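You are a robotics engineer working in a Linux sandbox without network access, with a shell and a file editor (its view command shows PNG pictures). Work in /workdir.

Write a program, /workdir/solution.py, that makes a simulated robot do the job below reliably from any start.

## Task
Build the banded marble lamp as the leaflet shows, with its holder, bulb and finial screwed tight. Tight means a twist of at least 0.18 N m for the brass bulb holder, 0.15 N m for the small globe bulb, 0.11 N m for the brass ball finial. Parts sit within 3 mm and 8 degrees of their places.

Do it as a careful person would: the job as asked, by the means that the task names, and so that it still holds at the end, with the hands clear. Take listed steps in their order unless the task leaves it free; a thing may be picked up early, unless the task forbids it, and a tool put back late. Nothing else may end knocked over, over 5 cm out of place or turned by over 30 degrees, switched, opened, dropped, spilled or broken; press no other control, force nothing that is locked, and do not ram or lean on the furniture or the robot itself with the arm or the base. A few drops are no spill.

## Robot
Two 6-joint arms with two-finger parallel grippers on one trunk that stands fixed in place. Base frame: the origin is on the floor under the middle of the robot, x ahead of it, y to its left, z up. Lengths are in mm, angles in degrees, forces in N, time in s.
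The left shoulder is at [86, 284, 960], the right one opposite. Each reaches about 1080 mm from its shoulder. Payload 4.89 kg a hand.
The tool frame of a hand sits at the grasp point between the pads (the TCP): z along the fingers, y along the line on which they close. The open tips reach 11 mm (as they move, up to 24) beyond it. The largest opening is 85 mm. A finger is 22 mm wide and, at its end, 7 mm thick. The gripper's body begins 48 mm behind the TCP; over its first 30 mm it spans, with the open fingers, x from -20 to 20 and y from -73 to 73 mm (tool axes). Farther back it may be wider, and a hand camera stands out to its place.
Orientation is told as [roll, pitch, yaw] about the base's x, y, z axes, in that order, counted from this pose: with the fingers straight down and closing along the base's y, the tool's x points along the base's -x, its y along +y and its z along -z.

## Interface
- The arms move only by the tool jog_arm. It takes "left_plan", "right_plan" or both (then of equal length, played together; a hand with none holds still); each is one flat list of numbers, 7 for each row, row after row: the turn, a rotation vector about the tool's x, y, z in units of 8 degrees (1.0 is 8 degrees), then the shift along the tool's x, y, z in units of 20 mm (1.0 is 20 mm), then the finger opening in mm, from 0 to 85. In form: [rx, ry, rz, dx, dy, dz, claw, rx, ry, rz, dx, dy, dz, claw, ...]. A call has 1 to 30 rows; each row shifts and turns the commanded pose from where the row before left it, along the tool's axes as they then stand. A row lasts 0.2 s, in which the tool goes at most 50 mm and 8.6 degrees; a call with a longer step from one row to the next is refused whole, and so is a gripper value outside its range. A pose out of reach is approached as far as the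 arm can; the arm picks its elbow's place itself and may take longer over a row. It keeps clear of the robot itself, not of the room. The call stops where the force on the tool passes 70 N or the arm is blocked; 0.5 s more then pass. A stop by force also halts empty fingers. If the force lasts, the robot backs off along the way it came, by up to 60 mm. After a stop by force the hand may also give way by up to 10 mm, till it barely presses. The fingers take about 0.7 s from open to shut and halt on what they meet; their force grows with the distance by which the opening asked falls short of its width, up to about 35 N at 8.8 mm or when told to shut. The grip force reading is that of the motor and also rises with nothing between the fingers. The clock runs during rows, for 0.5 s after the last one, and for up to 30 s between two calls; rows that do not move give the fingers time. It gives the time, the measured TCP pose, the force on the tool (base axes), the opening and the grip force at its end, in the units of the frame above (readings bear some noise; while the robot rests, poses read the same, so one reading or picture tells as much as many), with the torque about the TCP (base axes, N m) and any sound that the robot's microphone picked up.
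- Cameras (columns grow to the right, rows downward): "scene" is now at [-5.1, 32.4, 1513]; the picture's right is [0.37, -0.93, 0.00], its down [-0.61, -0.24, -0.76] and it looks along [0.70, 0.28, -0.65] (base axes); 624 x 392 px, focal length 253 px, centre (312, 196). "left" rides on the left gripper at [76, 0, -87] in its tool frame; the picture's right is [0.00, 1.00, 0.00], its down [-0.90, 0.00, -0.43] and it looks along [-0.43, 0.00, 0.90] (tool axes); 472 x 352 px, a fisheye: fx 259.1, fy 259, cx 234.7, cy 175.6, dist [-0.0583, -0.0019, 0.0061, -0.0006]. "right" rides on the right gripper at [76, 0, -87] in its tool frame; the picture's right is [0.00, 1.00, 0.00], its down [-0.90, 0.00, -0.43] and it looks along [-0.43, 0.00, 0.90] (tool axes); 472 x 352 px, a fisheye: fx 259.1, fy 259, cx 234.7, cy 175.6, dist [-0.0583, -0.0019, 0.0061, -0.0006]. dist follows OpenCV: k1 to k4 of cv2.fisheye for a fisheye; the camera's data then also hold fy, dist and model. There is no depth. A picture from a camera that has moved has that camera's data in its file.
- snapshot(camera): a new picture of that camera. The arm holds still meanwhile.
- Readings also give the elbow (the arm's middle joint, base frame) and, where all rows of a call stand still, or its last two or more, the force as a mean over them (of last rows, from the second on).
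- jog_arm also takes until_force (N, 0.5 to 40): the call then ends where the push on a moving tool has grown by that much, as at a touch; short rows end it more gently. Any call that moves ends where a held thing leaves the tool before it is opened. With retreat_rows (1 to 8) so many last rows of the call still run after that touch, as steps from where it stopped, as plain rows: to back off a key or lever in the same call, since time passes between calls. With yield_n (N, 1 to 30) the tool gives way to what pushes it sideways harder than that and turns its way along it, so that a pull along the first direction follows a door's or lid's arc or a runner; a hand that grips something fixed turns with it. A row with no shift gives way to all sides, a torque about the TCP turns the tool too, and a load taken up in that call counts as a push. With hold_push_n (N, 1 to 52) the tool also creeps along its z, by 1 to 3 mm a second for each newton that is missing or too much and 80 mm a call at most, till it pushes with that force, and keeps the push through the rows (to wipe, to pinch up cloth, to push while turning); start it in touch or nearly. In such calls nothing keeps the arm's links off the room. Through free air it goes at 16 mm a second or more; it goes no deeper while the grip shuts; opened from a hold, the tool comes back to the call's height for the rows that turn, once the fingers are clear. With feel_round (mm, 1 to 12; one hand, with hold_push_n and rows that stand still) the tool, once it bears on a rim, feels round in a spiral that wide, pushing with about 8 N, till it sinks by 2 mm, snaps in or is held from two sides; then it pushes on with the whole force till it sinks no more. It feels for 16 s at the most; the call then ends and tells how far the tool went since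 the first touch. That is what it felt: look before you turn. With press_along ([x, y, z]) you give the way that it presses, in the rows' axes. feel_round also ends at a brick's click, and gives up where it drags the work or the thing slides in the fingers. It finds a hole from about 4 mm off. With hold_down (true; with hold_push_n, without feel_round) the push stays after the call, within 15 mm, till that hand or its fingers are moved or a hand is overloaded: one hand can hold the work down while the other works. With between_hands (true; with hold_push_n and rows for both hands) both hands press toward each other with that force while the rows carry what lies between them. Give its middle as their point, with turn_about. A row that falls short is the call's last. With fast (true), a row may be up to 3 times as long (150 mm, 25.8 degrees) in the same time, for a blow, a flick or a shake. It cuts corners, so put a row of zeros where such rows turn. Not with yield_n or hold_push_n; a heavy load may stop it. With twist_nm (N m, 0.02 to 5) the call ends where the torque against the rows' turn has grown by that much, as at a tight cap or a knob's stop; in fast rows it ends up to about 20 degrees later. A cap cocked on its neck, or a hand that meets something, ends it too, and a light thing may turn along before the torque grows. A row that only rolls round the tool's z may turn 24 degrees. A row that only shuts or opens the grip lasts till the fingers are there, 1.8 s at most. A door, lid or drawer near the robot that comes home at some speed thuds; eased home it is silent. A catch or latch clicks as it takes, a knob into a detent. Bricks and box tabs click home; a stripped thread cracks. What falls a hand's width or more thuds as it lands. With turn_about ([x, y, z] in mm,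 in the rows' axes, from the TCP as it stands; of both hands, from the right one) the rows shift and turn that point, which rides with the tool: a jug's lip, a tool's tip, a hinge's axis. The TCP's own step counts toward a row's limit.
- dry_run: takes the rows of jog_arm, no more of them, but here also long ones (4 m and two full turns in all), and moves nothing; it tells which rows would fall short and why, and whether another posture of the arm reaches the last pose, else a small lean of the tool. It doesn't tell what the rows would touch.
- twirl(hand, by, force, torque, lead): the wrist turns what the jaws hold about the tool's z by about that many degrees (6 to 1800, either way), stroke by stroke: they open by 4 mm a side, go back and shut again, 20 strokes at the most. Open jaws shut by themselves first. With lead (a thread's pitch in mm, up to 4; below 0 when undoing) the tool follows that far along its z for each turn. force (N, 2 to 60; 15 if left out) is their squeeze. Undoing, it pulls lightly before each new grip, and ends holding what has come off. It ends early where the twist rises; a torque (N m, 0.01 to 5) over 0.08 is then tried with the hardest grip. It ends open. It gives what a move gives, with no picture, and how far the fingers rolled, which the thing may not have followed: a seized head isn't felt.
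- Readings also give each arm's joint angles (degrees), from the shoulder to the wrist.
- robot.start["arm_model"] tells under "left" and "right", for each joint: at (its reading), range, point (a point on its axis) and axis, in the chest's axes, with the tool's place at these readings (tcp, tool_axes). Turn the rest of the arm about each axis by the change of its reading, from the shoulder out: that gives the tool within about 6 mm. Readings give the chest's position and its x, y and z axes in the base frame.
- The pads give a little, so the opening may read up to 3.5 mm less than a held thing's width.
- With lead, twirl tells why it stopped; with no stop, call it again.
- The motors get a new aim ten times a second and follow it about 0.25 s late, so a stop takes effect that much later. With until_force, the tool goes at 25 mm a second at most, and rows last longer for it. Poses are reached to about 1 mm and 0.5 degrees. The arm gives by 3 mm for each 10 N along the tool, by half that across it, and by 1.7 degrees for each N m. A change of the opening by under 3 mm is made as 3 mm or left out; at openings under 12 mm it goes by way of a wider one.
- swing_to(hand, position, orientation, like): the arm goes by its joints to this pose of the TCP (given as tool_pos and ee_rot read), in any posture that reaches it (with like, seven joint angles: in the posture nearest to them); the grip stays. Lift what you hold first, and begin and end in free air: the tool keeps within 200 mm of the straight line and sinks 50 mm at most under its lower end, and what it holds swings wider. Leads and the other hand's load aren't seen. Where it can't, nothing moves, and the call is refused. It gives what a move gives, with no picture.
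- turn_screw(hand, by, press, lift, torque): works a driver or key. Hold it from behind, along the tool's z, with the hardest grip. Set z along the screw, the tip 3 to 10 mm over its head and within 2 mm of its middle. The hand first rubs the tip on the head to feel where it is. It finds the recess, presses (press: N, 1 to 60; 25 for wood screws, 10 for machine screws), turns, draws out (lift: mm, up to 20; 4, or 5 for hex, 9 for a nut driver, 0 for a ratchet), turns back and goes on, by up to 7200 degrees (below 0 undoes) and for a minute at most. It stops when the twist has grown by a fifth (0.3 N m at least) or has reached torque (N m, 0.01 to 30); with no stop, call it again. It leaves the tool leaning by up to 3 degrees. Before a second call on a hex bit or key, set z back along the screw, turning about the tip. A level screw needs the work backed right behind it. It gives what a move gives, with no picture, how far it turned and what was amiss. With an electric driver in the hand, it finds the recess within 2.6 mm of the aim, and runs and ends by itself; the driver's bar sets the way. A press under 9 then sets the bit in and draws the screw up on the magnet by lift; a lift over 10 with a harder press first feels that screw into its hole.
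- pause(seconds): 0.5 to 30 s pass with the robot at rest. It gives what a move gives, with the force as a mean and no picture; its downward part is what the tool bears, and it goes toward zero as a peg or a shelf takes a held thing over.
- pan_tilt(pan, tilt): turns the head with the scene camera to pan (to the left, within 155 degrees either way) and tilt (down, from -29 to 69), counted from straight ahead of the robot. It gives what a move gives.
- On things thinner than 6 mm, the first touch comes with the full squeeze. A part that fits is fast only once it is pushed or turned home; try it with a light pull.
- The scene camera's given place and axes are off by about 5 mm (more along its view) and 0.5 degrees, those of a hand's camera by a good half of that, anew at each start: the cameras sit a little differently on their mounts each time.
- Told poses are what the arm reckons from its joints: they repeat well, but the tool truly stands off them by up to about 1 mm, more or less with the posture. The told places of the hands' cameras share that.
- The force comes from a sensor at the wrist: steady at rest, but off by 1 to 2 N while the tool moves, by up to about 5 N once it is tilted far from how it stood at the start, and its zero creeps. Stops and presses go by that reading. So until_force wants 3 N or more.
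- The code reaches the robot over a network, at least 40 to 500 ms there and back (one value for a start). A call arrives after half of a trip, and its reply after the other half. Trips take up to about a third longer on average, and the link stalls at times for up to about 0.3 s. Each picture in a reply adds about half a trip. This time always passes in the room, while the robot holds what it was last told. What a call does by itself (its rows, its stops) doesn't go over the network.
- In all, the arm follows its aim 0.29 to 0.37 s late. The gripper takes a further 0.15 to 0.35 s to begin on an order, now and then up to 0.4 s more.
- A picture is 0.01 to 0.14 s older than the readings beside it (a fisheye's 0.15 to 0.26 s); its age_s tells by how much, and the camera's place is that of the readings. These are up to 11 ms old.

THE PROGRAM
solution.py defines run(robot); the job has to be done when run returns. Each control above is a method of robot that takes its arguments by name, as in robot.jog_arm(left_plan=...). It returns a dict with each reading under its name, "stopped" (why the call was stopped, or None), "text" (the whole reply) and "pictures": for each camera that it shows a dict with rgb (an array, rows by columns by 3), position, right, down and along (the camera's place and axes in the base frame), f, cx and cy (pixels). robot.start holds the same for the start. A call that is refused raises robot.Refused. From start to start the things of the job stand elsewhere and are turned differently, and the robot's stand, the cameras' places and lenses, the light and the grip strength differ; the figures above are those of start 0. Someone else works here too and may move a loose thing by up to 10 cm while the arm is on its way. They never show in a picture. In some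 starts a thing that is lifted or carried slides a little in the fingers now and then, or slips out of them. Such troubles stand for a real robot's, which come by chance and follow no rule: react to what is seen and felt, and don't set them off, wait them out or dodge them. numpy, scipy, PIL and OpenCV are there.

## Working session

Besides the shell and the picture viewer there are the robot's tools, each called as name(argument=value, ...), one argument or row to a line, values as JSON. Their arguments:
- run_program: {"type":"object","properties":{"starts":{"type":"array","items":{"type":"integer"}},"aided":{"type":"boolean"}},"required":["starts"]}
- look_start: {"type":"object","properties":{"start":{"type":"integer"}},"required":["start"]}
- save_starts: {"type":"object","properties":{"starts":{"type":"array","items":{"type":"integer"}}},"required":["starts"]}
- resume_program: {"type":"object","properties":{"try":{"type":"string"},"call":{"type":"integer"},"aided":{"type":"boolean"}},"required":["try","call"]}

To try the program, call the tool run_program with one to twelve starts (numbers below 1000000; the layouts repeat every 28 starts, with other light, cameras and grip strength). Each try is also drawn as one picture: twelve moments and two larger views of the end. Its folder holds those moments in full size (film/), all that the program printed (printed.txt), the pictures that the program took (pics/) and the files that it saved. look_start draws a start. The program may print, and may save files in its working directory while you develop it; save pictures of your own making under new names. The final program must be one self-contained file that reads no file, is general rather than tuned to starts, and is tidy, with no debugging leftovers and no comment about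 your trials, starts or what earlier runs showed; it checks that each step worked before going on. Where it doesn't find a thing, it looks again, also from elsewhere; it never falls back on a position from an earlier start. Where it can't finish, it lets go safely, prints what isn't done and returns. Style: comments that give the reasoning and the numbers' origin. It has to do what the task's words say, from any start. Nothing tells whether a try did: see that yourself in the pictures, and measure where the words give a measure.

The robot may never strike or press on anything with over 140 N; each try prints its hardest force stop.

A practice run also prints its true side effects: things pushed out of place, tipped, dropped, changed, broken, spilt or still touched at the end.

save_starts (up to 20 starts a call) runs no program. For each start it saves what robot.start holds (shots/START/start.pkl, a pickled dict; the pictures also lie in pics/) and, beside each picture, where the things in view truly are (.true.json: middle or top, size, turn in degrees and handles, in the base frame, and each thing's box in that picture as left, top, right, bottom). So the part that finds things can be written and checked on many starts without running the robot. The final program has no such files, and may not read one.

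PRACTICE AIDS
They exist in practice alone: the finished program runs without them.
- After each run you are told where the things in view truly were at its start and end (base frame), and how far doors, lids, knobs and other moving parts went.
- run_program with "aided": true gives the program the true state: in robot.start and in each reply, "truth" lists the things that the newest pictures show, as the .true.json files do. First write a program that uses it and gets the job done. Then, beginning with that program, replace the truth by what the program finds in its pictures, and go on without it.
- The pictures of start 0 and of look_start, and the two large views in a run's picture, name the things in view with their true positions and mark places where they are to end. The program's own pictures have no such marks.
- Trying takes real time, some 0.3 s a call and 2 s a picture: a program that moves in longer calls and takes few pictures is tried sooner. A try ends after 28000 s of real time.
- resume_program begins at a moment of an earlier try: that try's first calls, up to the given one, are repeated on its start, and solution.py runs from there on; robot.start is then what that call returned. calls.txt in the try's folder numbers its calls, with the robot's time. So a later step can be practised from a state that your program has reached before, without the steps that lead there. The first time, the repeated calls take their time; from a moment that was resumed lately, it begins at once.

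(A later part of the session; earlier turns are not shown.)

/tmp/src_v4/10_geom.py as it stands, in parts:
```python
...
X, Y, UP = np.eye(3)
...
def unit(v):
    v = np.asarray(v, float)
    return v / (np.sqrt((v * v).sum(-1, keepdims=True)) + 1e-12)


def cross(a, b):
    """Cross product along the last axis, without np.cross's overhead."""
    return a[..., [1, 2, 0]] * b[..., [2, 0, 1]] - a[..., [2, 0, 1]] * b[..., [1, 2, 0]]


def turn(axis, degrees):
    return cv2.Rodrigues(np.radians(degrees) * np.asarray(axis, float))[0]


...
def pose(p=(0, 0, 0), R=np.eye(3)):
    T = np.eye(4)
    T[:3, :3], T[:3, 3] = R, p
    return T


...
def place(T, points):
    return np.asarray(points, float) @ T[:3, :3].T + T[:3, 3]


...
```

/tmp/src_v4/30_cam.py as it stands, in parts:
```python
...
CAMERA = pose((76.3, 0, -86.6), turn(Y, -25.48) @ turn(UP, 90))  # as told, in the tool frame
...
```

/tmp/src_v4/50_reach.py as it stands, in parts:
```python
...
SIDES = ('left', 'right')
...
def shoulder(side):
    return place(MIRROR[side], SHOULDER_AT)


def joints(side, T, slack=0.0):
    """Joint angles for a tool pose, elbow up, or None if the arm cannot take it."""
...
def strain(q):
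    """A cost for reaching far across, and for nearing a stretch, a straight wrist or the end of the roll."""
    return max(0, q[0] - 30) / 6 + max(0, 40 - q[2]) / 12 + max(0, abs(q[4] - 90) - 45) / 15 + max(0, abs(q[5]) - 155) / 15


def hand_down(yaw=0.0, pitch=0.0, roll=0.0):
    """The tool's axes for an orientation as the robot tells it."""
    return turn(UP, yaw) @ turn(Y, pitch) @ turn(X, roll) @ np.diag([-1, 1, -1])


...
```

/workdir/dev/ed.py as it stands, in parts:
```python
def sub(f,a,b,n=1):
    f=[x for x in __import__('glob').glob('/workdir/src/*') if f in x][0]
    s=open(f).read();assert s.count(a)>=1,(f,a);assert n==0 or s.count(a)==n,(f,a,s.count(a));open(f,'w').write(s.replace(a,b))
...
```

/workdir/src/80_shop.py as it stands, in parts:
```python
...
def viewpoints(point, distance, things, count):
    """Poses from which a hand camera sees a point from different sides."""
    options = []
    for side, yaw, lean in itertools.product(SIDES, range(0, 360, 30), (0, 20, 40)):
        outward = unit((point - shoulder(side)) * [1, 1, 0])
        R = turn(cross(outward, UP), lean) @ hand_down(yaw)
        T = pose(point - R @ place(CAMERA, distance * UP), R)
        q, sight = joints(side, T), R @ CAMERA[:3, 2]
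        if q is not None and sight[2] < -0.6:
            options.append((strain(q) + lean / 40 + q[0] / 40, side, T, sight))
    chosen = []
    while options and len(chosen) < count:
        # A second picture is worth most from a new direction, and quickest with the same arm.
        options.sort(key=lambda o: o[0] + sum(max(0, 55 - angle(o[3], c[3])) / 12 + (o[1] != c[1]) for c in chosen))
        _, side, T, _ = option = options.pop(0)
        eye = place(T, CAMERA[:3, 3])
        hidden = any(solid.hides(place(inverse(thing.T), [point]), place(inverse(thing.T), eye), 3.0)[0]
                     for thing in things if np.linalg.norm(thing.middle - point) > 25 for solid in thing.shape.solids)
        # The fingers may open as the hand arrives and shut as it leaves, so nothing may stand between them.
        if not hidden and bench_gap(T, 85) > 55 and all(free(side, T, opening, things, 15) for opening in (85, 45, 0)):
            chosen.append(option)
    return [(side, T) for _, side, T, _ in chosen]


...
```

```bash
cd /workdir/dev; cat sim.py; cat simall.sh; timeout 500 python3 sim.py -v 3 | cut -c1-200 | tail -120
```

```text
"""Offline kinematic sim of the planning logic with perfect perception. sim.py [-v] [-d dropchance] seeds..."""
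from dv import *
import traceback
np.set_printoptions(precision=0)
BENCH=np.unpackbits(pickle.load(open(sorted(glob.glob('/workdir/runs/020_start28/ck*'))[-1],'rb'))['bench']).reshape(GRID_SIZE)
def first_ck(run):
    ns=sorted(int(f.split('ck')[-1][:-4]) for f in glob.glob(f'/workdir/runs/{run}/ck*'))
    return next(S for S in (pickle.load(open(f'/workdir/runs/{run}/ck{n}.pkl','rb')) for n in ns) if S['things'])
def real_worlds():
    W={}
    for f in sorted(glob.glob('/workdir/runs/0[2-9]*_start*/ck0.pkl')):
        run=f.split('/')[-2];W.setdefault(int(run.split('start')[1])%28,[]).append(run)
    return W
REAL=real_worlds()
def make_world(s,rng):
    for run in REAL.get(s%28,[]):
        S=first_ck(run)
        if len(S['things'])==len(KIT): return [Thing(d['kind'],d['T'],d['level']) for d in S['things']],np.unpackbits(S['bench']).reshape(GRID_SIZE)
    TH=true_things(s,('foot','short block','tall block','thin block','band','shade','peg board','stand','harp'))
    st,hp=of_kind(TH,'stand')[0],of_kind(TH,'harp')[0]
    if (hp.middle-st.middle)@st.T[:3,0]<0: st.T=st.T@pose(R=turn(UP,180))
    hp.T=st.T@pose((SOCKET_X,0,STAND_SEAT))
    for t in truth(s):
        if t['kind'] in('holder','bulb','finial','saddle'):
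            best=None
            for k in range(200):
                az=rng.uniform(0,360)
                if t['kind']=='saddle':
                    R=turn(heading(az),t['tilt'])@turn(UP,t['yaw']);c=Thing('saddle',pose(np.array(t['centre'])-R@SHAPES['saddle'].middle,R),t['tilt']<2)
                else: c=lying_thing(t['kind'],t['centre'],az,t['tilt'])
                low=place(c.T,c.shape.corners)[:,2].min()-TABLE
                o=max(max(overlap(c,x) for x in TH),-low)
                if best is None or o<best[0]:best=o,c
                if o<0.5:break
            TH.append(best[1])
    return TH,BENCH
class Fake:
    Refused=type('Refused',(Exception,),{})
    def __init__(s):
        s.T={h:PARK[h] for h in SIDES};s.w={h:85. for h in SIDES};s.t=0;s.grip=0;s.start=s.read()
    def read(s,stopped=None,**k):
        r=dict(stopped=stopped,**k)
        for h in SIDES:
            y,p,ro=Rotation.from_matrix(s.T[h][:3,:3]@np.diag([-1,1,-1])).as_euler('ZYX',degrees=True)
            q=joints(h,s.T[h]);s.__dict__.setdefault('q',{})
            if q is not None:s.q[h]=q
            r.update({h+'_tool_pos':s.T[h][:3,3],h+'_ee_rot':[ro,p,y],h+'_grip_width':s.w[h],h+'_joint angles':np.insert(s.q[h],2,0)})
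        return r
    def jog_arm(s,left_plan=None,right_plan=None,until_force=None,**k):
        h='left' if left_plan else 'right';rows=np.reshape(left_plan or right_plan,(-1,7));arm=s.job.arms[h];s.t+=.2*len(rows)+1
        for r in rows:
            T=s.T[h]@pose(r[3:6]*20,turn(r[:3]*8,1))
            s.w[h]=s.grip if r[6]==0 else r[6]
            if arm.held is not None and until_force and T[2,3]<s.T[h][2,3]-.01:
                under=s.floor-(T@arm.in_hand)[2,3]
                if under>0: s.T[h]=shifted(T,under*UP);return s.read('as much as was asked')
            s.T[h]=T
            if joints(h,T) is None: s.job.say('   UNREACHABLE',h,T[:3,3]);s.job.bad+=1
            if arm.held is not None and not until_force and s.job.rng.random()<s.job.chance: s.job.drop(arm);s.w[h]=s.grip=0;return s.read('the held thing left the tool')
        return s.read()
    def twirl(s,hand,by,**k):
        s.w[hand]+=8;s.t+=60;return s.read('torque asked for',**{'fingers rolled':5000})
Arm.look=lambda s:None
class Sim(Fitter):
    def __init__(j,seed,verbose,chance=0):
        j.r=Fake();super().__init__(j.r);j.r.job=j;j.rng=np.random.default_rng(seed);j.world,j.bench=make_world(seed,j.rng)
        j.verbose,j.chance,j.picks,j.bad,j.log,j.troubles=verbose,chance,0,0,[],[];j.things=list(j.world)
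    def say(j,*a):
        j.log.append(' '.join(map(str,a)))
        if j.verbose:print(f'{time.process_time():.1f}',*a)
    def survey(j):
        views=j.overview();j.say('survey',len(views))
        if len(views)<9:j.bad+=1
        if len(j.lamp)==1:j.lamp=[]
        j.things=list(j.world)
        for t in j.things:t.doubted=False
        j.lost=[]
    def confirm(j,*a):pass
    def find_on_lamp(j,*a):t=j.lost.pop();j.things.append(t);j.lamp.append(t)
    def vanished(j,*a):return []
    def see_held(j,*a):return 1
    def inspect(j,t):
        if not(t.inspected or t.level and t.kind!='holder'):
            if len(j.views_from(viewpoints(t.middle,175,j.things,2)))<2:j.say('   FEW VIEWS',t.kind);j.bad+=1
        t.inspected=True
    def drop(j,arm):
        t=arm.held;rests=[UP]*3+[-UP]*(t.kind not in('finial','shade','foot','band','thin block'))+[X,Y]*('block' in t.kind)
        if t.kind=='saddle':rests=[UP,UP,-UP,tipped(119,Y)]
        elif t.kind in ON_ITS_SIDE:rests=[tipped(ON_ITS_SIDE[t.kind],a) for a in (X,Y)]*2+([] if t.kind=='bulb' else rests[2:4])
        if t.kind=='harp':rests=[tipped(85,Y)]
        if t.kind=='foot':rests=[UP]
        p=(j.r.T[arm.side]@arm.in_hand)[:3,3]*[1,1,0];rest=Rest(t.kind,rests[j.rng.integers(len(rests))],360).T
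        for k in range(500):
            c=Thing(t.kind,shifted(turned(rest,turn(UP,j.rng.uniform(0,360)),np.zeros(3)),p+np.r_[j.rng.normal(0,15+k/4,2),0]))
            if max(overlap(c,x) for x in j.world if x is not t)<0 and j.bench[tuple(np.clip(cell_of(c.middle),0,np.subtract(GRID_SIZE,1)))]:break
        j.world[j.world.index(t)]=c;j.say('DROP',t.kind,c.middle[:2],(c.T[2,:3]).round().astype(int))
    def pick(j,arm,part,grip):
        if j.chance and j.rng.random()<.06 and part.kind!='harp' and part.T[2,3]<TABLE+30 and not(part.kind=='bulb' and upright(part)):
            for k in range(200):
                rest=Rest(part.kind,UP if upright(part) else tipped(ON_ITS_SIDE.get(part.kind,0)),360).T
                c=Thing(part.kind,shifted(turned(rest,turn(UP,j.rng.uniform(0,360)),np.zeros(3)),part.middle*[1,1,0]+heading(j.rng.uniform(0,360))*j.rng.uniform(30,100)))
                if max(overlap(c,x) for x in j.world if x is not part)<-3 and room_map(j.bench,[])[tuple(np.clip(cell_of(c.middle),0,np.subtract(GRID_SIZE,1)))]>c.shape.radius*.8:
                    j.world[j.world.index(part)]=c;j.say('DROP moved',c.kind,c.middle);raise Trouble('slipped/moved')
        j.picks+=1;j.r.grip=grip.width;j.say('pick',part.kind,arm.side,grip.lean,part.middle);super().pick(arm,part,grip)
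    def push(j,arm,part,first,last):
        j.r.grip=0;j.say('PUSH',part.kind,arm.side,part.middle,(last-first)[:3,3],first[:3,2]*100);j.pushed=True
        v=(last-first)[:3,3];c=Thing(part.kind,shifted(part.T,v-6*unit(v)));j.world[j.world.index(part)]=c;super().push(arm,part,first,last)
    def put(j,arm,T):
        j.r.floor=T[2,3];j.say('  put',T[:3,3],T[2,:3]*100);super().put(arm,T)
    def mate(j,arm,step,goal):
        j.r.floor=TABLE+step.rests;j.say('  mate',step.kind,step.seat);return super().mate(arm,step,goal)
    def finish(j):
        try:
            j.clear_hands()
            for arm in j.arms.values():j.park(arm)
        except Trouble as e:j.say('FINISH',e);j.bad+=1
import builtins,dv
def spy_print(*a,**k):
    if 'looking again' in str(a[0]):SIM.troubles.append(str(a[0]).replace('; looking again',''));SIM.say('TROUBLE',*a)
dv.__dict__["print"]=spy_print
def play(seed,verbose=False,chance=0):
    j=Sim(seed,verbose,chance);t0=time.process_time()
    global SIM;SIM=j
    try:j.build()
    except Exception:print(seed,'CRASH',traceback.format_exc()[-250:].replace('\n','|'))
    tr=collections.Counter(t for t in j.troubles if 'slipped' not in t)
    print(seed,'OK  ' if len(j.lamp)>len(STEPS) else f'FAIL at {len(j.lamp)}','picks',j.picks,f'sim {j.r.t:.0f}s cpu {time.process_time()-t0:.0f}s','bad',j.bad,dict(tr) or '',[l[5:] for l in j.log if l.startswith(('DROP','PUSH'))] or '',flush=True)
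    return j
if __name__=='__main__':
    a=sys.argv[1:];v='-v' in a;a=[x for x in a if x!='-v'];c=0
    if '-d' in a:i=a.index('-d');c=float(a[i+1]);del a[i:i+2]
    for s in a: play(int(s),v,c)
#!/bin/bash
# simall.sh from to [opts]
cd /workdir/dev; export OMP_NUM_THREADS=1 OPENBLAS_NUM_THREADS=1; a=$1; b=$2; shift 2
timeout 570 python3 sim.py "$@" $(seq $a 2 $b) > /tmp/a.txt 2>&1 & timeout 570 python3 sim.py "$@" $(seq $((a+1)) 2 $b) > /tmp/b.txt 2>&1; wait
sort -n /tmp/a.txt /tmp/b.txt > /tmp/all.txt
grep -v "OK .*bad 0  " /tmp/all.txt | grep -v "OK .*bad 0 $" | cut -c1-260 | head -40
awk '/OK/{n++;p+=$4;c+=$8;if($8+0>m)m=$8+0} END{print n" of "NR" ok, picks "p/n", cpu "c/n" max "m}' /tmp/all.txt
2.4 survey 13
5.0 pick holder right 4 [719. 132. 755.]
5.1   put [730. 190. 740.] [  0.   0. 100.]
6.4 pick bulb right -4 [ 704. -127.  758.]
6.5   mate bulb 12.0
9.0 pick finial right 4 [ 875. -159.  752.]
9.1   put [ 860. -370.  740.] [  0.   0. 100.]
11.1 pick foot left 1 [859. 162. 821.]
11.2   put [718.   0. 740.] [  0.   0. 100.]
11.2 pick short block left 3 [952. 433. 756.]
11.3   mate short block 26
11.4 pick band left 3 [713. 593. 761.]
11.5   mate band 58
11.6 pick thin block left 3 [831. 567. 746.]
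11.6   mate thin block 64
11.7 pick band left 3 [719. 519. 761.]
11.8   mate band 76
12.7 pick saddle left 0 [829. 428. 763.]
12.8   put [830. 220. 740.] [  0.   0. 100.]
13.0 pick thin block left 3 [820. 422. 746.]
13.0   mate thin block 82
13.1 pick band left 3 [725. 444. 761.]
13.2   mate band 94
13.3 pick tall block left 3 [910. 312. 762.]
13.4   mate tall block 100
13.4 pick saddle left 0 [830. 220. 752.]
13.5   mate saddle 144
13.7 pick holder left 0 [730. 190. 760.]
13.8   mate holder 150
14.0 pick bulb right 0 [ 742. -181.  788.]
14.1   mate bulb 168
14.5    FEW VIEWS harp
14.5 pick harp right 0 [ 740. -285.  817.]
14.5   mate harp 150
14.6 pick shade left 0 [884. -19. 794.]
14.7   mate shade 166
15.0    UNREACHABLE left [ 834.   37. 1008.]
15.0    UNREACHABLE left [ 834.   37. 1008.]
15.0    UNREACHABLE left [ 834.   37. 1026.]
15.0    UNREACHABLE left [ 827.   40. 1044.]
15.0    UNREACHABLE left [ 820.   44. 1062.]
15.0    UNREACHABLE left [ 813.   47. 1080.]
15.0    UNREACHABLE left [ 798.   54. 1098.]
15.0    UNREACHABLE left [ 791.   58. 1116.]
15.0    UNREACHABLE left [ 784.   61. 1134.]
15.0    UNREACHABLE left [ 777.   65. 1151.]
15.0    UNREACHABLE left [ 777.   65. 1151.]
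15.1 pick finial right 0 [ 860. -370.  760.]
15.2   mate finial 268.5
3 OK   picks 18 sim 939s cpu 13s bad 12  
```

```bash
cd /workdir; cat src/50_reach.py src/60_arm.py
```

```text
# ======================================================================================
# Reach and clearance. The link lengths are those of robot.start["arm_model"]; the right
# arm is the left one mirrored.
# ======================================================================================

SIDES = ('left', 'right')
SHOULDER_AT = np.array([60.0, 420.0, 960.0])
UPPER_ARM, FOREARM, WRIST_ASIDE, WRIST_AHEAD, HAND = 425.0, 392.0, 134.0, 100.0, 242.0
# Plans stay inside the told ranges, and away from a stretched elbow or a straight wrist. That
# leaves slack for the corrections that a closer look brings.
JOINTS_LOW = np.array([-120, -82, 18, -54, 24, -164])
JOINTS_HIGH = np.array([120, 100, 152, 261, 156, 164])
SLACK = 10.0
MIRROR = {'left': np.eye(4), 'right': np.diag([1.0, -1, 1, 1])}


def shoulder(side):
    return place(MIRROR[side], SHOULDER_AT)


def joints(side, T, slack=0.0):
    """Joint angles for a tool pose, elbow up, or None if the arm cannot take it."""
    T = MIRROR[side] @ T @ MIRROR[side]
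    x, z = T[:3, 0], T[:3, 2]
    wrist = T[:3, 3] - HAND * z - SHOULDER_AT
    out = np.hypot(wrist[0], wrist[1])
    if out < 2 * WRIST_ASIDE:
        return None
    swing = bearing(wrist) + np.degrees(np.arcsin(WRIST_ASIDE / out))
    ahead = heading(swing)
    lean = np.arctan2(-z @ ahead, -z[2])
    link = np.cos(lean) * ahead - np.sin(lean) * UP
    wrist = wrist - WRIST_AHEAD * link
    a, b = wrist @ ahead, wrist[2]
    cosine = (a * a + b * b - UPPER_ARM ** 2 - FOREARM ** 2) / (2 * UPPER_ARM * FOREARM)
    if abs(cosine) > 1:
        return None
    bend = np.arccos(cosine)
    lift = np.arctan2(a, b) - np.arctan2(FOREARM * np.sin(bend), UPPER_ARM + FOREARM * cosine)
    sway = np.arccos(np.clip(-z @ heading(swing + 90), -1, 1))
    q = np.r_[-swing, np.degrees([lift, bend, lift + bend - lean, sway, np.arctan2(x @ cross(z, link), -x @ link)])]
    return q if (q >= JOINTS_LOW - slack).all() and (q <= JOINTS_HIGH + slack).all() else None


def posture(side, q):
    """The tool's pose at these joint angles, and the arm's axis from the elbow to the gripper."""
    ahead, aside = heading(-q[0]), heading(90 - q[0])
    lift, bend, back, sway, roll = np.radians(q[1:])
    lean = lift + bend - back
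    link = np.cos(lean) * ahead - np.sin(lean) * UP
    z = -np.sin(sway) * (np.sin(lean) * ahead + np.cos(lean) * UP) - np.cos(sway) * aside
    x = np.sin(roll) * cross(z, link) - np.cos(roll) * link
    elbow = SHOULDER_AT + UPPER_ARM * (np.sin(lift) * ahead + np.cos(lift) * UP)
    forearm_end = elbow + FOREARM * (np.sin(lift + bend) * ahead + np.cos(lift + bend) * UP)
    first = forearm_end - WRIST_ASIDE * aside
    second = first + WRIST_AHEAD * link
    T = pose(second + HAND * z, np.column_stack([x, cross(z, x), z]))
    # Each wrist housing juts out beyond its joint.
    bones = np.array([(elbow, forearm_end), (forearm_end + 20 * aside, first), (first - 20 * link, second),
                      (second - 25 * z, second + 105 * z)])
    spine = bones[:, :1] + np.linspace(0, 1, 9)[:, None] * (bones[:, 1:] - bones[:, :1])
    return MIRROR[side] @ T @ MIRROR[side], place(MIRROR[side], spine.reshape(-1, 3))


def strain(q):
    """A cost for reaching far across, and for nearing a stretch, a straight wrist or the end of the roll."""
    return max(0, q[0] - 30) / 6 + max(0, 40 - q[2]) / 12 + max(0, abs(q[4] - 90) - 45) / 15 + max(0, abs(q[5]) - 155) / 15


def hand_down(yaw=0.0, pitch=0.0, roll=0.0):
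    """The tool's axes for an orientation as the robot tells it."""
    return turn(UP, yaw) @ turn(Y, pitch) @ turn(X, roll) @ np.diag([-1, 1, -1])


def spine_of(side, q):
    """Points along the arm and the hand."""
    T, spine = posture(side, q)
    return np.vstack([spine, place(T, [(0, 0, -80), (0, 0, -20), (60, 0, -100)])])


# One arm works at a time. The other waits short of the bench, about where the arms start.
OTHER = {'left': 'right', 'right': 'left'}
PARK = {side: pose(place(MIRROR[side], (500, 500, 1100)), hand_down()) for side in SIDES}
PARKED = {side: spine_of(side, joints(side, PARK[side])) for side in SIDES}


def box(low, high):
    return np.array(list(itertools.product(*zip(low, high))), float)


# Round the points of a spine: the forearm's 66 mm and the wrist housings' 42 mm, with a margin.
ARM_RADII = np.repeat([79.0, 55.0, 55.0, 52.0], 9)


class Hand:
    """The whole hand at one opening. Parts farther from the fingertips get more margin."""

    def __init__(self, opening):
        body = np.vstack([39 * circle(12) + z * UP for z in (-92, -150)])
        bulk = [body, box((-60, -22, -125), (-30, 22, -82)), box((66, -14, -118), (99, 14, -82)),
                box((30, -12, -130), (90, 12, -110))]
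        solids = gripper(opening) + [Solid(corners) for corners in bulk]
        margins = [0, 0, 1, 2, 2] * 2 + [2] + [3] * len(bulk)
        most = max(len(solid.planes) for solid in solids)
        self.planes = np.array([np.resize(solid.planes, (most, 4)) - [0, 0, 0, margin] for solid, margin in zip(solids, margins)])
        self.corners = np.vstack([solid.corners for solid in solids])
        self.margins = np.concatenate([[margin] * len(solid.corners) for solid, margin in zip(solids, margins)])

    def distance(self, points):
        points = points[(abs(points - [15, 0, -60]) < [115, 110, 120]).all(1)]
        if not len(points):
            return 30.0
        return (self.planes[..., :3] @ points.T + self.planes[..., 3:]).max(1).min()


hand_at = functools.cache(Hand)


def bench_gap(T, opening):
    hand = hand_at(round(opening))
    return (place(T, hand.corners)[:, 2] - hand.margins).min() - TABLE


def hand_gap(T, opening, things):
    """The room between the hand and the nearest thing, counted up to 30 mm."""
    hand = hand_at(round(opening))
    corners, centre, gap = place(T, hand.corners), place(T, (15, 0, -60)), 30.0
    for thing in things:
        if np.linalg.norm(thing.middle - centre) < thing.shape.radius + 140:
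            near = np.linalg.norm(corners - thing.middle, axis=1) < thing.shape.radius + 15
            if near.any():
                gap = min(gap, (thing.shape.distance(place(inverse(thing.T), corners[near])) - hand.margins[near]).min())
            gap = min(gap, hand.distance(place(inverse(T) @ thing.T, thing.shape.skin)))
    return gap


def arm_gap(spine, things):
    gap = (spine[:, 2] - ARM_RADII)[spine[:, 0] > GRID_LOW[0]].min(initial=np.inf) - TABLE
    for thing in things:
        near = np.linalg.norm(spine - thing.middle, axis=1) < thing.shape.radius + ARM_RADII + 15
        if near.any():
            points = place(inverse(thing.T), spine[near])
            # Wide faces have no skin points, and planes alone misjudge corners: ask both.
            distances = np.minimum(cdist(points, thing.shape.skin).min(1), 1.4 * thing.shape.distance(points))
            gap = min(gap, (distances - ARM_RADII[near]).min())
    return gap


def load_gap(load, things):
    """The room between a carried thing and the others."""
    return min([30.0] + [-overlap(load, thing) for thing in things])


def free(side, T, opening, things, margin):
    """Whether the arm reaches the pose and everything of it stays that far from the things."""
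    q = joints(side, T)
    if q is None or bench_gap(T, opening) < 0.5 or hand_gap(T, opening, things) < margin:
        return False
    spine = posture(side, q)[1]
    return arm_gap(spine, things) >= 0 and cdist(spine, PARKED[OTHER[side]]).min() > 165


def between(a, b, step=np.inf, degrees=np.inf):
    """Poses on the straight way from a to b, b included, no farther apart than given."""
    by, spin = b[:3, 3] - a[:3, 3], turn_vector(b[:3, :3] @ a[:3, :3].T)
    n = int(max(1, np.ceil(np.linalg.norm(by) / step), np.ceil(np.linalg.norm(spin) / degrees)))
    return [pose(a[:3, 3] + by * k / n, turn(spin, k / n) @ a[:3, :3]) for k in range(1, n + 1)]


def backed(T, by=55.0):
    return shifted(T, -by * T[:3, 2])


def ascent(side, T, height):
    """Poses from T up to a height, drawn toward the shoulder as far as the reach demands; None if out of reach."""
    inward, poses, pull = unit((shoulder(side) - T[:3, 3]) * [1, 1, 0]), [T], 0
    slack = 0 if joints(side, T) is not None else SLACK
    for above in between(T, shifted(T, (height - T[2, 3]) * UP), 20) if height > T[2, 3] else ():
        while joints(side, shifted(above, pull * inward), slack) is None:
            pull += 8
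            if pull > 260:
                return None
        poses.append(shifted(above, pull * inward))
    return poses if joints(side, T, SLACK) is not None else None


def sweep(side, a, b):
    """Poses from a to b with the joints turning evenly, so that the roll never passes its stop."""
    qa, qb = joints(side, a, SLACK), joints(side, b, SLACK)
    n = int(max(1, np.ceil(abs(qb - qa).max() / 8), np.ceil(np.linalg.norm(b[:3, 3] - a[:3, 3]) / 32)))
    poses = []
    for t in np.arange(1, n + 1) / n:
        T = posture(side, qa + t * (qb - qa))[0]
        straight = pose(a[:3, 3] + t * (b[:3, 3] - a[:3, 3]), T[:3, :3])
        poses.append(straight if joints(side, straight, SLACK / 2) is not None else T)
    return poses


def route(side, start, goal, opening, things, other_spine, load=None):
    """A way through free air: up, across at the lowest height that clears everything, and down.

    load is the carried thing's kind and its pose in the tool frame.
    """
    def room(T):
        q = joints(side, T, SLACK)
        if q is None:
            return -np.inf
        spine = posture(side, q)[1]
        gap = min(bench_gap(T, opening), hand_gap(T, opening, things), arm_gap(spine, things) + 10,
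                  cdist(spine, other_spine).min() - 130)
        if load is not None:
            carried = Thing(load[0], T @ load[1])
            gap = min(gap, load_gap(carried, things), carried.clearance)
        return gap

    ends = [(T[:3, 3], room(T)) for T in (start, goal)]

    def passes(poses):
        # 15 mm cover the arm's sway and the survey's errors; near its ends a way need be no better than they are.
        return all(room(T) >= min([15.0] + [gap - 2 + np.linalg.norm((T[:3, 3] - p) * [0.1, 0.1, 0.02]) for p, gap in ends
                                            if np.isfinite(gap)]) for T in poses[1::2] + poses[::2])

    heights = np.r_[min(start[2, 3], goal[2, 3]), np.arange(max(start[2, 3], goal[2, 3]), 1290, 35)]
    if load is None and np.linalg.norm((goal - start)[:2, 3]) > 120:
        # A load stays low, in case it falls. An empty hand passes over any loose thing, wherever that now is.
        heights = np.unique(np.maximum(heights, TABLE + ROD_TOP + 35))
    # Under an overhang the hand first has to draw back along its fingers.
    for out, into, height in itertools.product((0, 100), (0, 100), heights):
        up, down = ascent(side, backed(start, out), height), ascent(side, backed(goal, into), height)
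        if up and down:
            # Each leg ends with a pose twice, so that the arm, which lags, does not cut the corner.
            poses = (between(start, up[0], 20) if out else []) + up[not out:] + up[-1:] + sweep(side, up[-1], down[-1]) + down[::-1]
            poses += down[:1] + between(down[0], goal, 20) if into else []
            if passes(poses):
                return poses
    return None


# ======================================================================================
# Moving the arms
# ======================================================================================

class Trouble(Exception):
    """Something did not go as planned; the robot takes stock and tries the step anew."""

    def __init__(self, message, *doubted):
        super().__init__(message)
        for thing in doubted:  # it will be searched for afresh
            thing.doubted = True


class Link:
    """The robot's controls and its latest readings."""

    def __init__(self, robot):
        self.robot, self.reading = robot, robot.start

    def call(self, control, **arguments):
        try:
            self.reading = getattr(self.robot, control)(**arguments)
        except self.robot.Refused as refusal:
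            raise Trouble(f'{control} was refused: {refusal}') from None
        for remark in self.reading:
            if 'leant on' in remark:
                raise Trouble(remark)
        return self.reading['stopped']


ROW_SHIFT, ROW_TURN = 48.0, 8.3  # just under a row's limits
TOUCH = 5.0  # N: clear of the force sensor's 1 to 2 N of error while moving


class Arm:
    def __init__(self, link, side):
        self.link, self.side, self.mount = link, side, Mount()
        self.opening = min(85.0, self.width)  # as asked
        self.held, self.in_hand = None, None  # the carried thing, and its pose in the tool frame
        self.source = None  # how that thing lay before

    @property
    def tool(self):
        reading = self.link.reading
        return pose(reading[self.side + '_tool_pos'], hand_down(*reading[self.side + '_ee_rot'][::-1]))

    @property
    def width(self):
        return self.link.reading[self.side + '_grip_width']

    @property
    def empty(self):
        """Whether the fingers have shut on nothing. On the thinnest part, the shade's curved wall, they read 4 mm."""
        return self.width < 1.2 or 'left the tool' in (self.link.reading.get('stopped') or '')

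    @property
    def spine(self):
        return spine_of(self.side, np.delete(self.link.reading[self.side + '_joint angles'], 2))

    def play(self, rows, **options):
        """Run rows of [turn in degrees, shift in mm]; returns why they were stopped, if they were."""
        for first in range(0, len(rows), 30):
            plan = [float(v) for row in rows[first:first + 30] for v in (*row[:3] / 8, *row[3:] / 20, self.opening)]
            stopped = self.link.call('jog_arm', **{self.side + '_plan': plan}, **options)
            if self.held is not None:
                self.held.T = self.tool @ self.in_hand
                if self.empty:
                    raise Trouble(f'the {self.held.kind} has slipped out')
            if stopped:
                return stopped
        return None

    def rows(self, poses, step, degrees):
        """Rows through the poses, from where the tool is measured to be."""
        rows, at = [], self.tool
        for goal in poses:
            for T in between(at, goal, step, degrees):
                change, at = inverse(at) @ T, T
                rows.append(np.r_[turn_vector(change[:3, :3]), change[:3, 3]])
        return rows

    def follow(self, poses, step=ROW_SHIFT, rest=1):
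        """Move through free air; rest is the number of still rows at the end, for the arm to settle."""
        stopped = self.play(self.rows(poses, step, ROW_TURN) + [np.zeros(6)] * rest)
        if stopped:
            raise Trouble(f'the {self.side} arm was stopped: {stopped}')

    def feel(self, T, force=TOUCH, step=5.0):
        """Move straight and slowly till something is touched; returns how far short of T it ended."""
        way = unit(T[:3, 3] - self.tool[:3, 3])
        stopped = self.play(self.rows([T], step, 2.0), until_force=force)
        if stopped and 'as much as was asked' not in stopped:
            raise Trouble(f'the {self.side} arm was stopped: {stopped}')
        return (T[:3, 3] - self.tool[:3, 3]) @ way

    def feel_round(self, push=8.0):
        """Search in a spiral with the held part, pressing straight down, till it sinks."""
        self.play([np.zeros(6)] * 3, hold_push_n=push, feel_round=3, press_along=list(-self.tool[2, :3]))

    def fingers(self, opening):
        self.opening = opening
        self.play([np.zeros(6)] * 3)

    def twirl(self, by, torque, pitch):
        """Returns how far the fingers rolled, and why they stopped early."""
        stopped = self.link.call('twirl', hand=self.side, by=int(by), force=15, torque=torque, lead=float(np.sign(by) * pitch))
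        self.opening = min(85.0, self.width)
        return abs(self.link.reading.get('fingers rolled', 0)), stopped

    def look(self):
        picture = self.link.robot.snapshot(camera=self.side)['pictures'][self.side]
        return View(picture, self.side, self.tool, self.width, self.mount)
```

```bash
cd /workdir/dev; cat ed.py; python3 - <<'E'
from ed import *
sub('80_shop.py','''    for side, yaw, lean in itertools.product(SIDES, range(0, 360, 30), (0, 20, 40)):
        outward = unit((point - shoulder(side)) * [1, 1, 0])
        R = turn(cross(outward, UP), lean) @ hand_down(yaw)
        T = pose(point - R @ place(CAMERA, distance * UP), R)
        q, sight = joints(side, T), R @ CAMERA[:3, 2]
        if q is not None and sight[2] < -0.6:
            options.append((strain(q) + lean / 40 + q[0] / 40, side, T, sight))
''','''    for side, yaw, lean, farther in itertools.product(SIDES, range(0, 360, 30), (0, 20, 40), (0, 70)):
        outward = unit((point - shoulder(side)) * [1, 1, 0])
        R = turn(cross(outward, UP), lean) @ hand_down(yaw)
        T = pose(point - R @ place(CAMERA, (distance + farther) * UP), R)
        q, sight = joints(side, T), R @ CAMERA[:3, 2]
        if q is not None and sight[2] < -0.6:  # the camera keeps farther off only where tall things leave no room
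            options.append((strain(q) + lean / 40 + q[0] / 40 + farther / 7, side, T, sight))
''')
E
sed -i "s/if joints(h,T) is None: s.job.say/if joints(h,T,SLACK) is None: s.job.say/" sim.py; ./build.sh - ; ./simall.sh 0 27
```

```text
def sub(f,a,b,n=1):
    f=[x for x in __import__('glob').glob('/workdir/src/*') if f in x][0]
    s=open(f).read();assert s.count(a)>=1,(f,a);assert n==0 or s.count(a)==n,(f,a,s.count(a));open(f,'w').write(s.replace(a,b))
def cut(f,a,b,new):
    """replace from the start of a up to the start of b (None: end of file)"""
    f=[x for x in __import__('glob').glob('/workdir/src/*') if f in x][0]
    s=open(f).read();assert s.count(a)==1,(f,a,s.count(a));i=s.index(a);k=len(s) if b is None else s.index(b,i+1);open(f,'w').write(s[:i]+new+s[k:])
built
28 of 28 ok, picks 18.1786, cpu 18.8214 max 28
```

```bash
cd /workdir/dev; export OMP_NUM_THREADS=1; cat t11.py | head -40; timeout 550 python3 t11.py 2>&1 | tail -20 | cut -c1-220
```

```text
from dv import *
for s in map(int,sys.argv[1:]):
    M=mounts();V=survey_views(s,M);t0=time.time();calibrate([],V,(5,4,2));G=Ground(V);TR=truth(s);TH=[]
    take_stock(G,TH);t1=time.time();calibrate([t for t in TH if t.kind!='leaflet'],V,(2,1.5))
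    o=[]
    for t in TH:
        if t.kind=='leaflet':continue
        a=min([a for a in TR if a['kind']==t.kind],key=lambda a:np.linalg.norm(t.middle-a['centre']));e=t.middle-a['centre']
        if t.kind=='peg board':e[2]=0
        tl=angle(t.T[:3,2],UP)-a['tilt']
        if np.linalg.norm(e)>2 or abs(tl)>3 or t.score<.55:o.append(f'{t.kind} {t.score:.2f} {e.round(1)} {tl:.0f}')
    print(s,f'{t1-t0:.0f}+{time.time()-t1:.0f}s','MISSING',missing(TH),*o,sep=' | ')
    pickle.dump(({h:M[h].error for h in M},[(t.kind,t.T,t.level) for t in TH]),open(f'/tmp/w{s}.pkl','wb'))
```

```bash
cd /workdir/dev; export OMP_NUM_THREADS=1 OPENBLAS_NUM_THREADS=1; (timeout 550 python3 t11.py 0 1 2 3 4 5 2>&1 | cut -c1-200 > /tmp/a.txt) & (timeout 550 python3 t11.py 6 7 8 9 10 11 2>&1 | cut -c1-200 > /tmp/b.txt); wait; cat /tmp/a.txt /tmp/b.txt; cp -r /workdir/src /tmp/src_v5; head -c 300 /workdir/solution.py
```

```text
0 | 21+1s | MISSING | []
1 | 22+1s | MISSING | [] | bulb 0.72 [ 0.3  0.5 -1.6] -7
2 | 20+1s | MISSING | []
3 | 19+1s | MISSING | []
4 | 18+1s | MISSING | [] | saddle 0.69 [-1.4  1.4  0.3] 1
5 | 18+1s | MISSING | [] | saddle 0.68 [-1.4 -1.6  0.6] 0 | band 0.59 [-1.3 -1.6  0. ] 0
6 | 22+1s | MISSING | [] | bulb 0.50 [ 0.9 -0.2 -0.7] -0
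7 | 20+1s | MISSING | []
8 | 21+1s | MISSING | []
9 | 20+1s | MISSING | []
10 | 20+1s | MISSING | [] | bulb 0.62 [-0.6 -0.1 -1.8] -4
11 | 17+1s | MISSING | [] | saddle 0.73 [ 0.5  0.1 -5.2] -7
import collections
import functools
import itertools

import cv2
import numpy as np
from scipy.spatial import ConvexHull
from scipy.spatial.distance import cdist
from scipy.spatial.transform import Rotation

cv2.setNumThreads(1)

# ====================================================================
```

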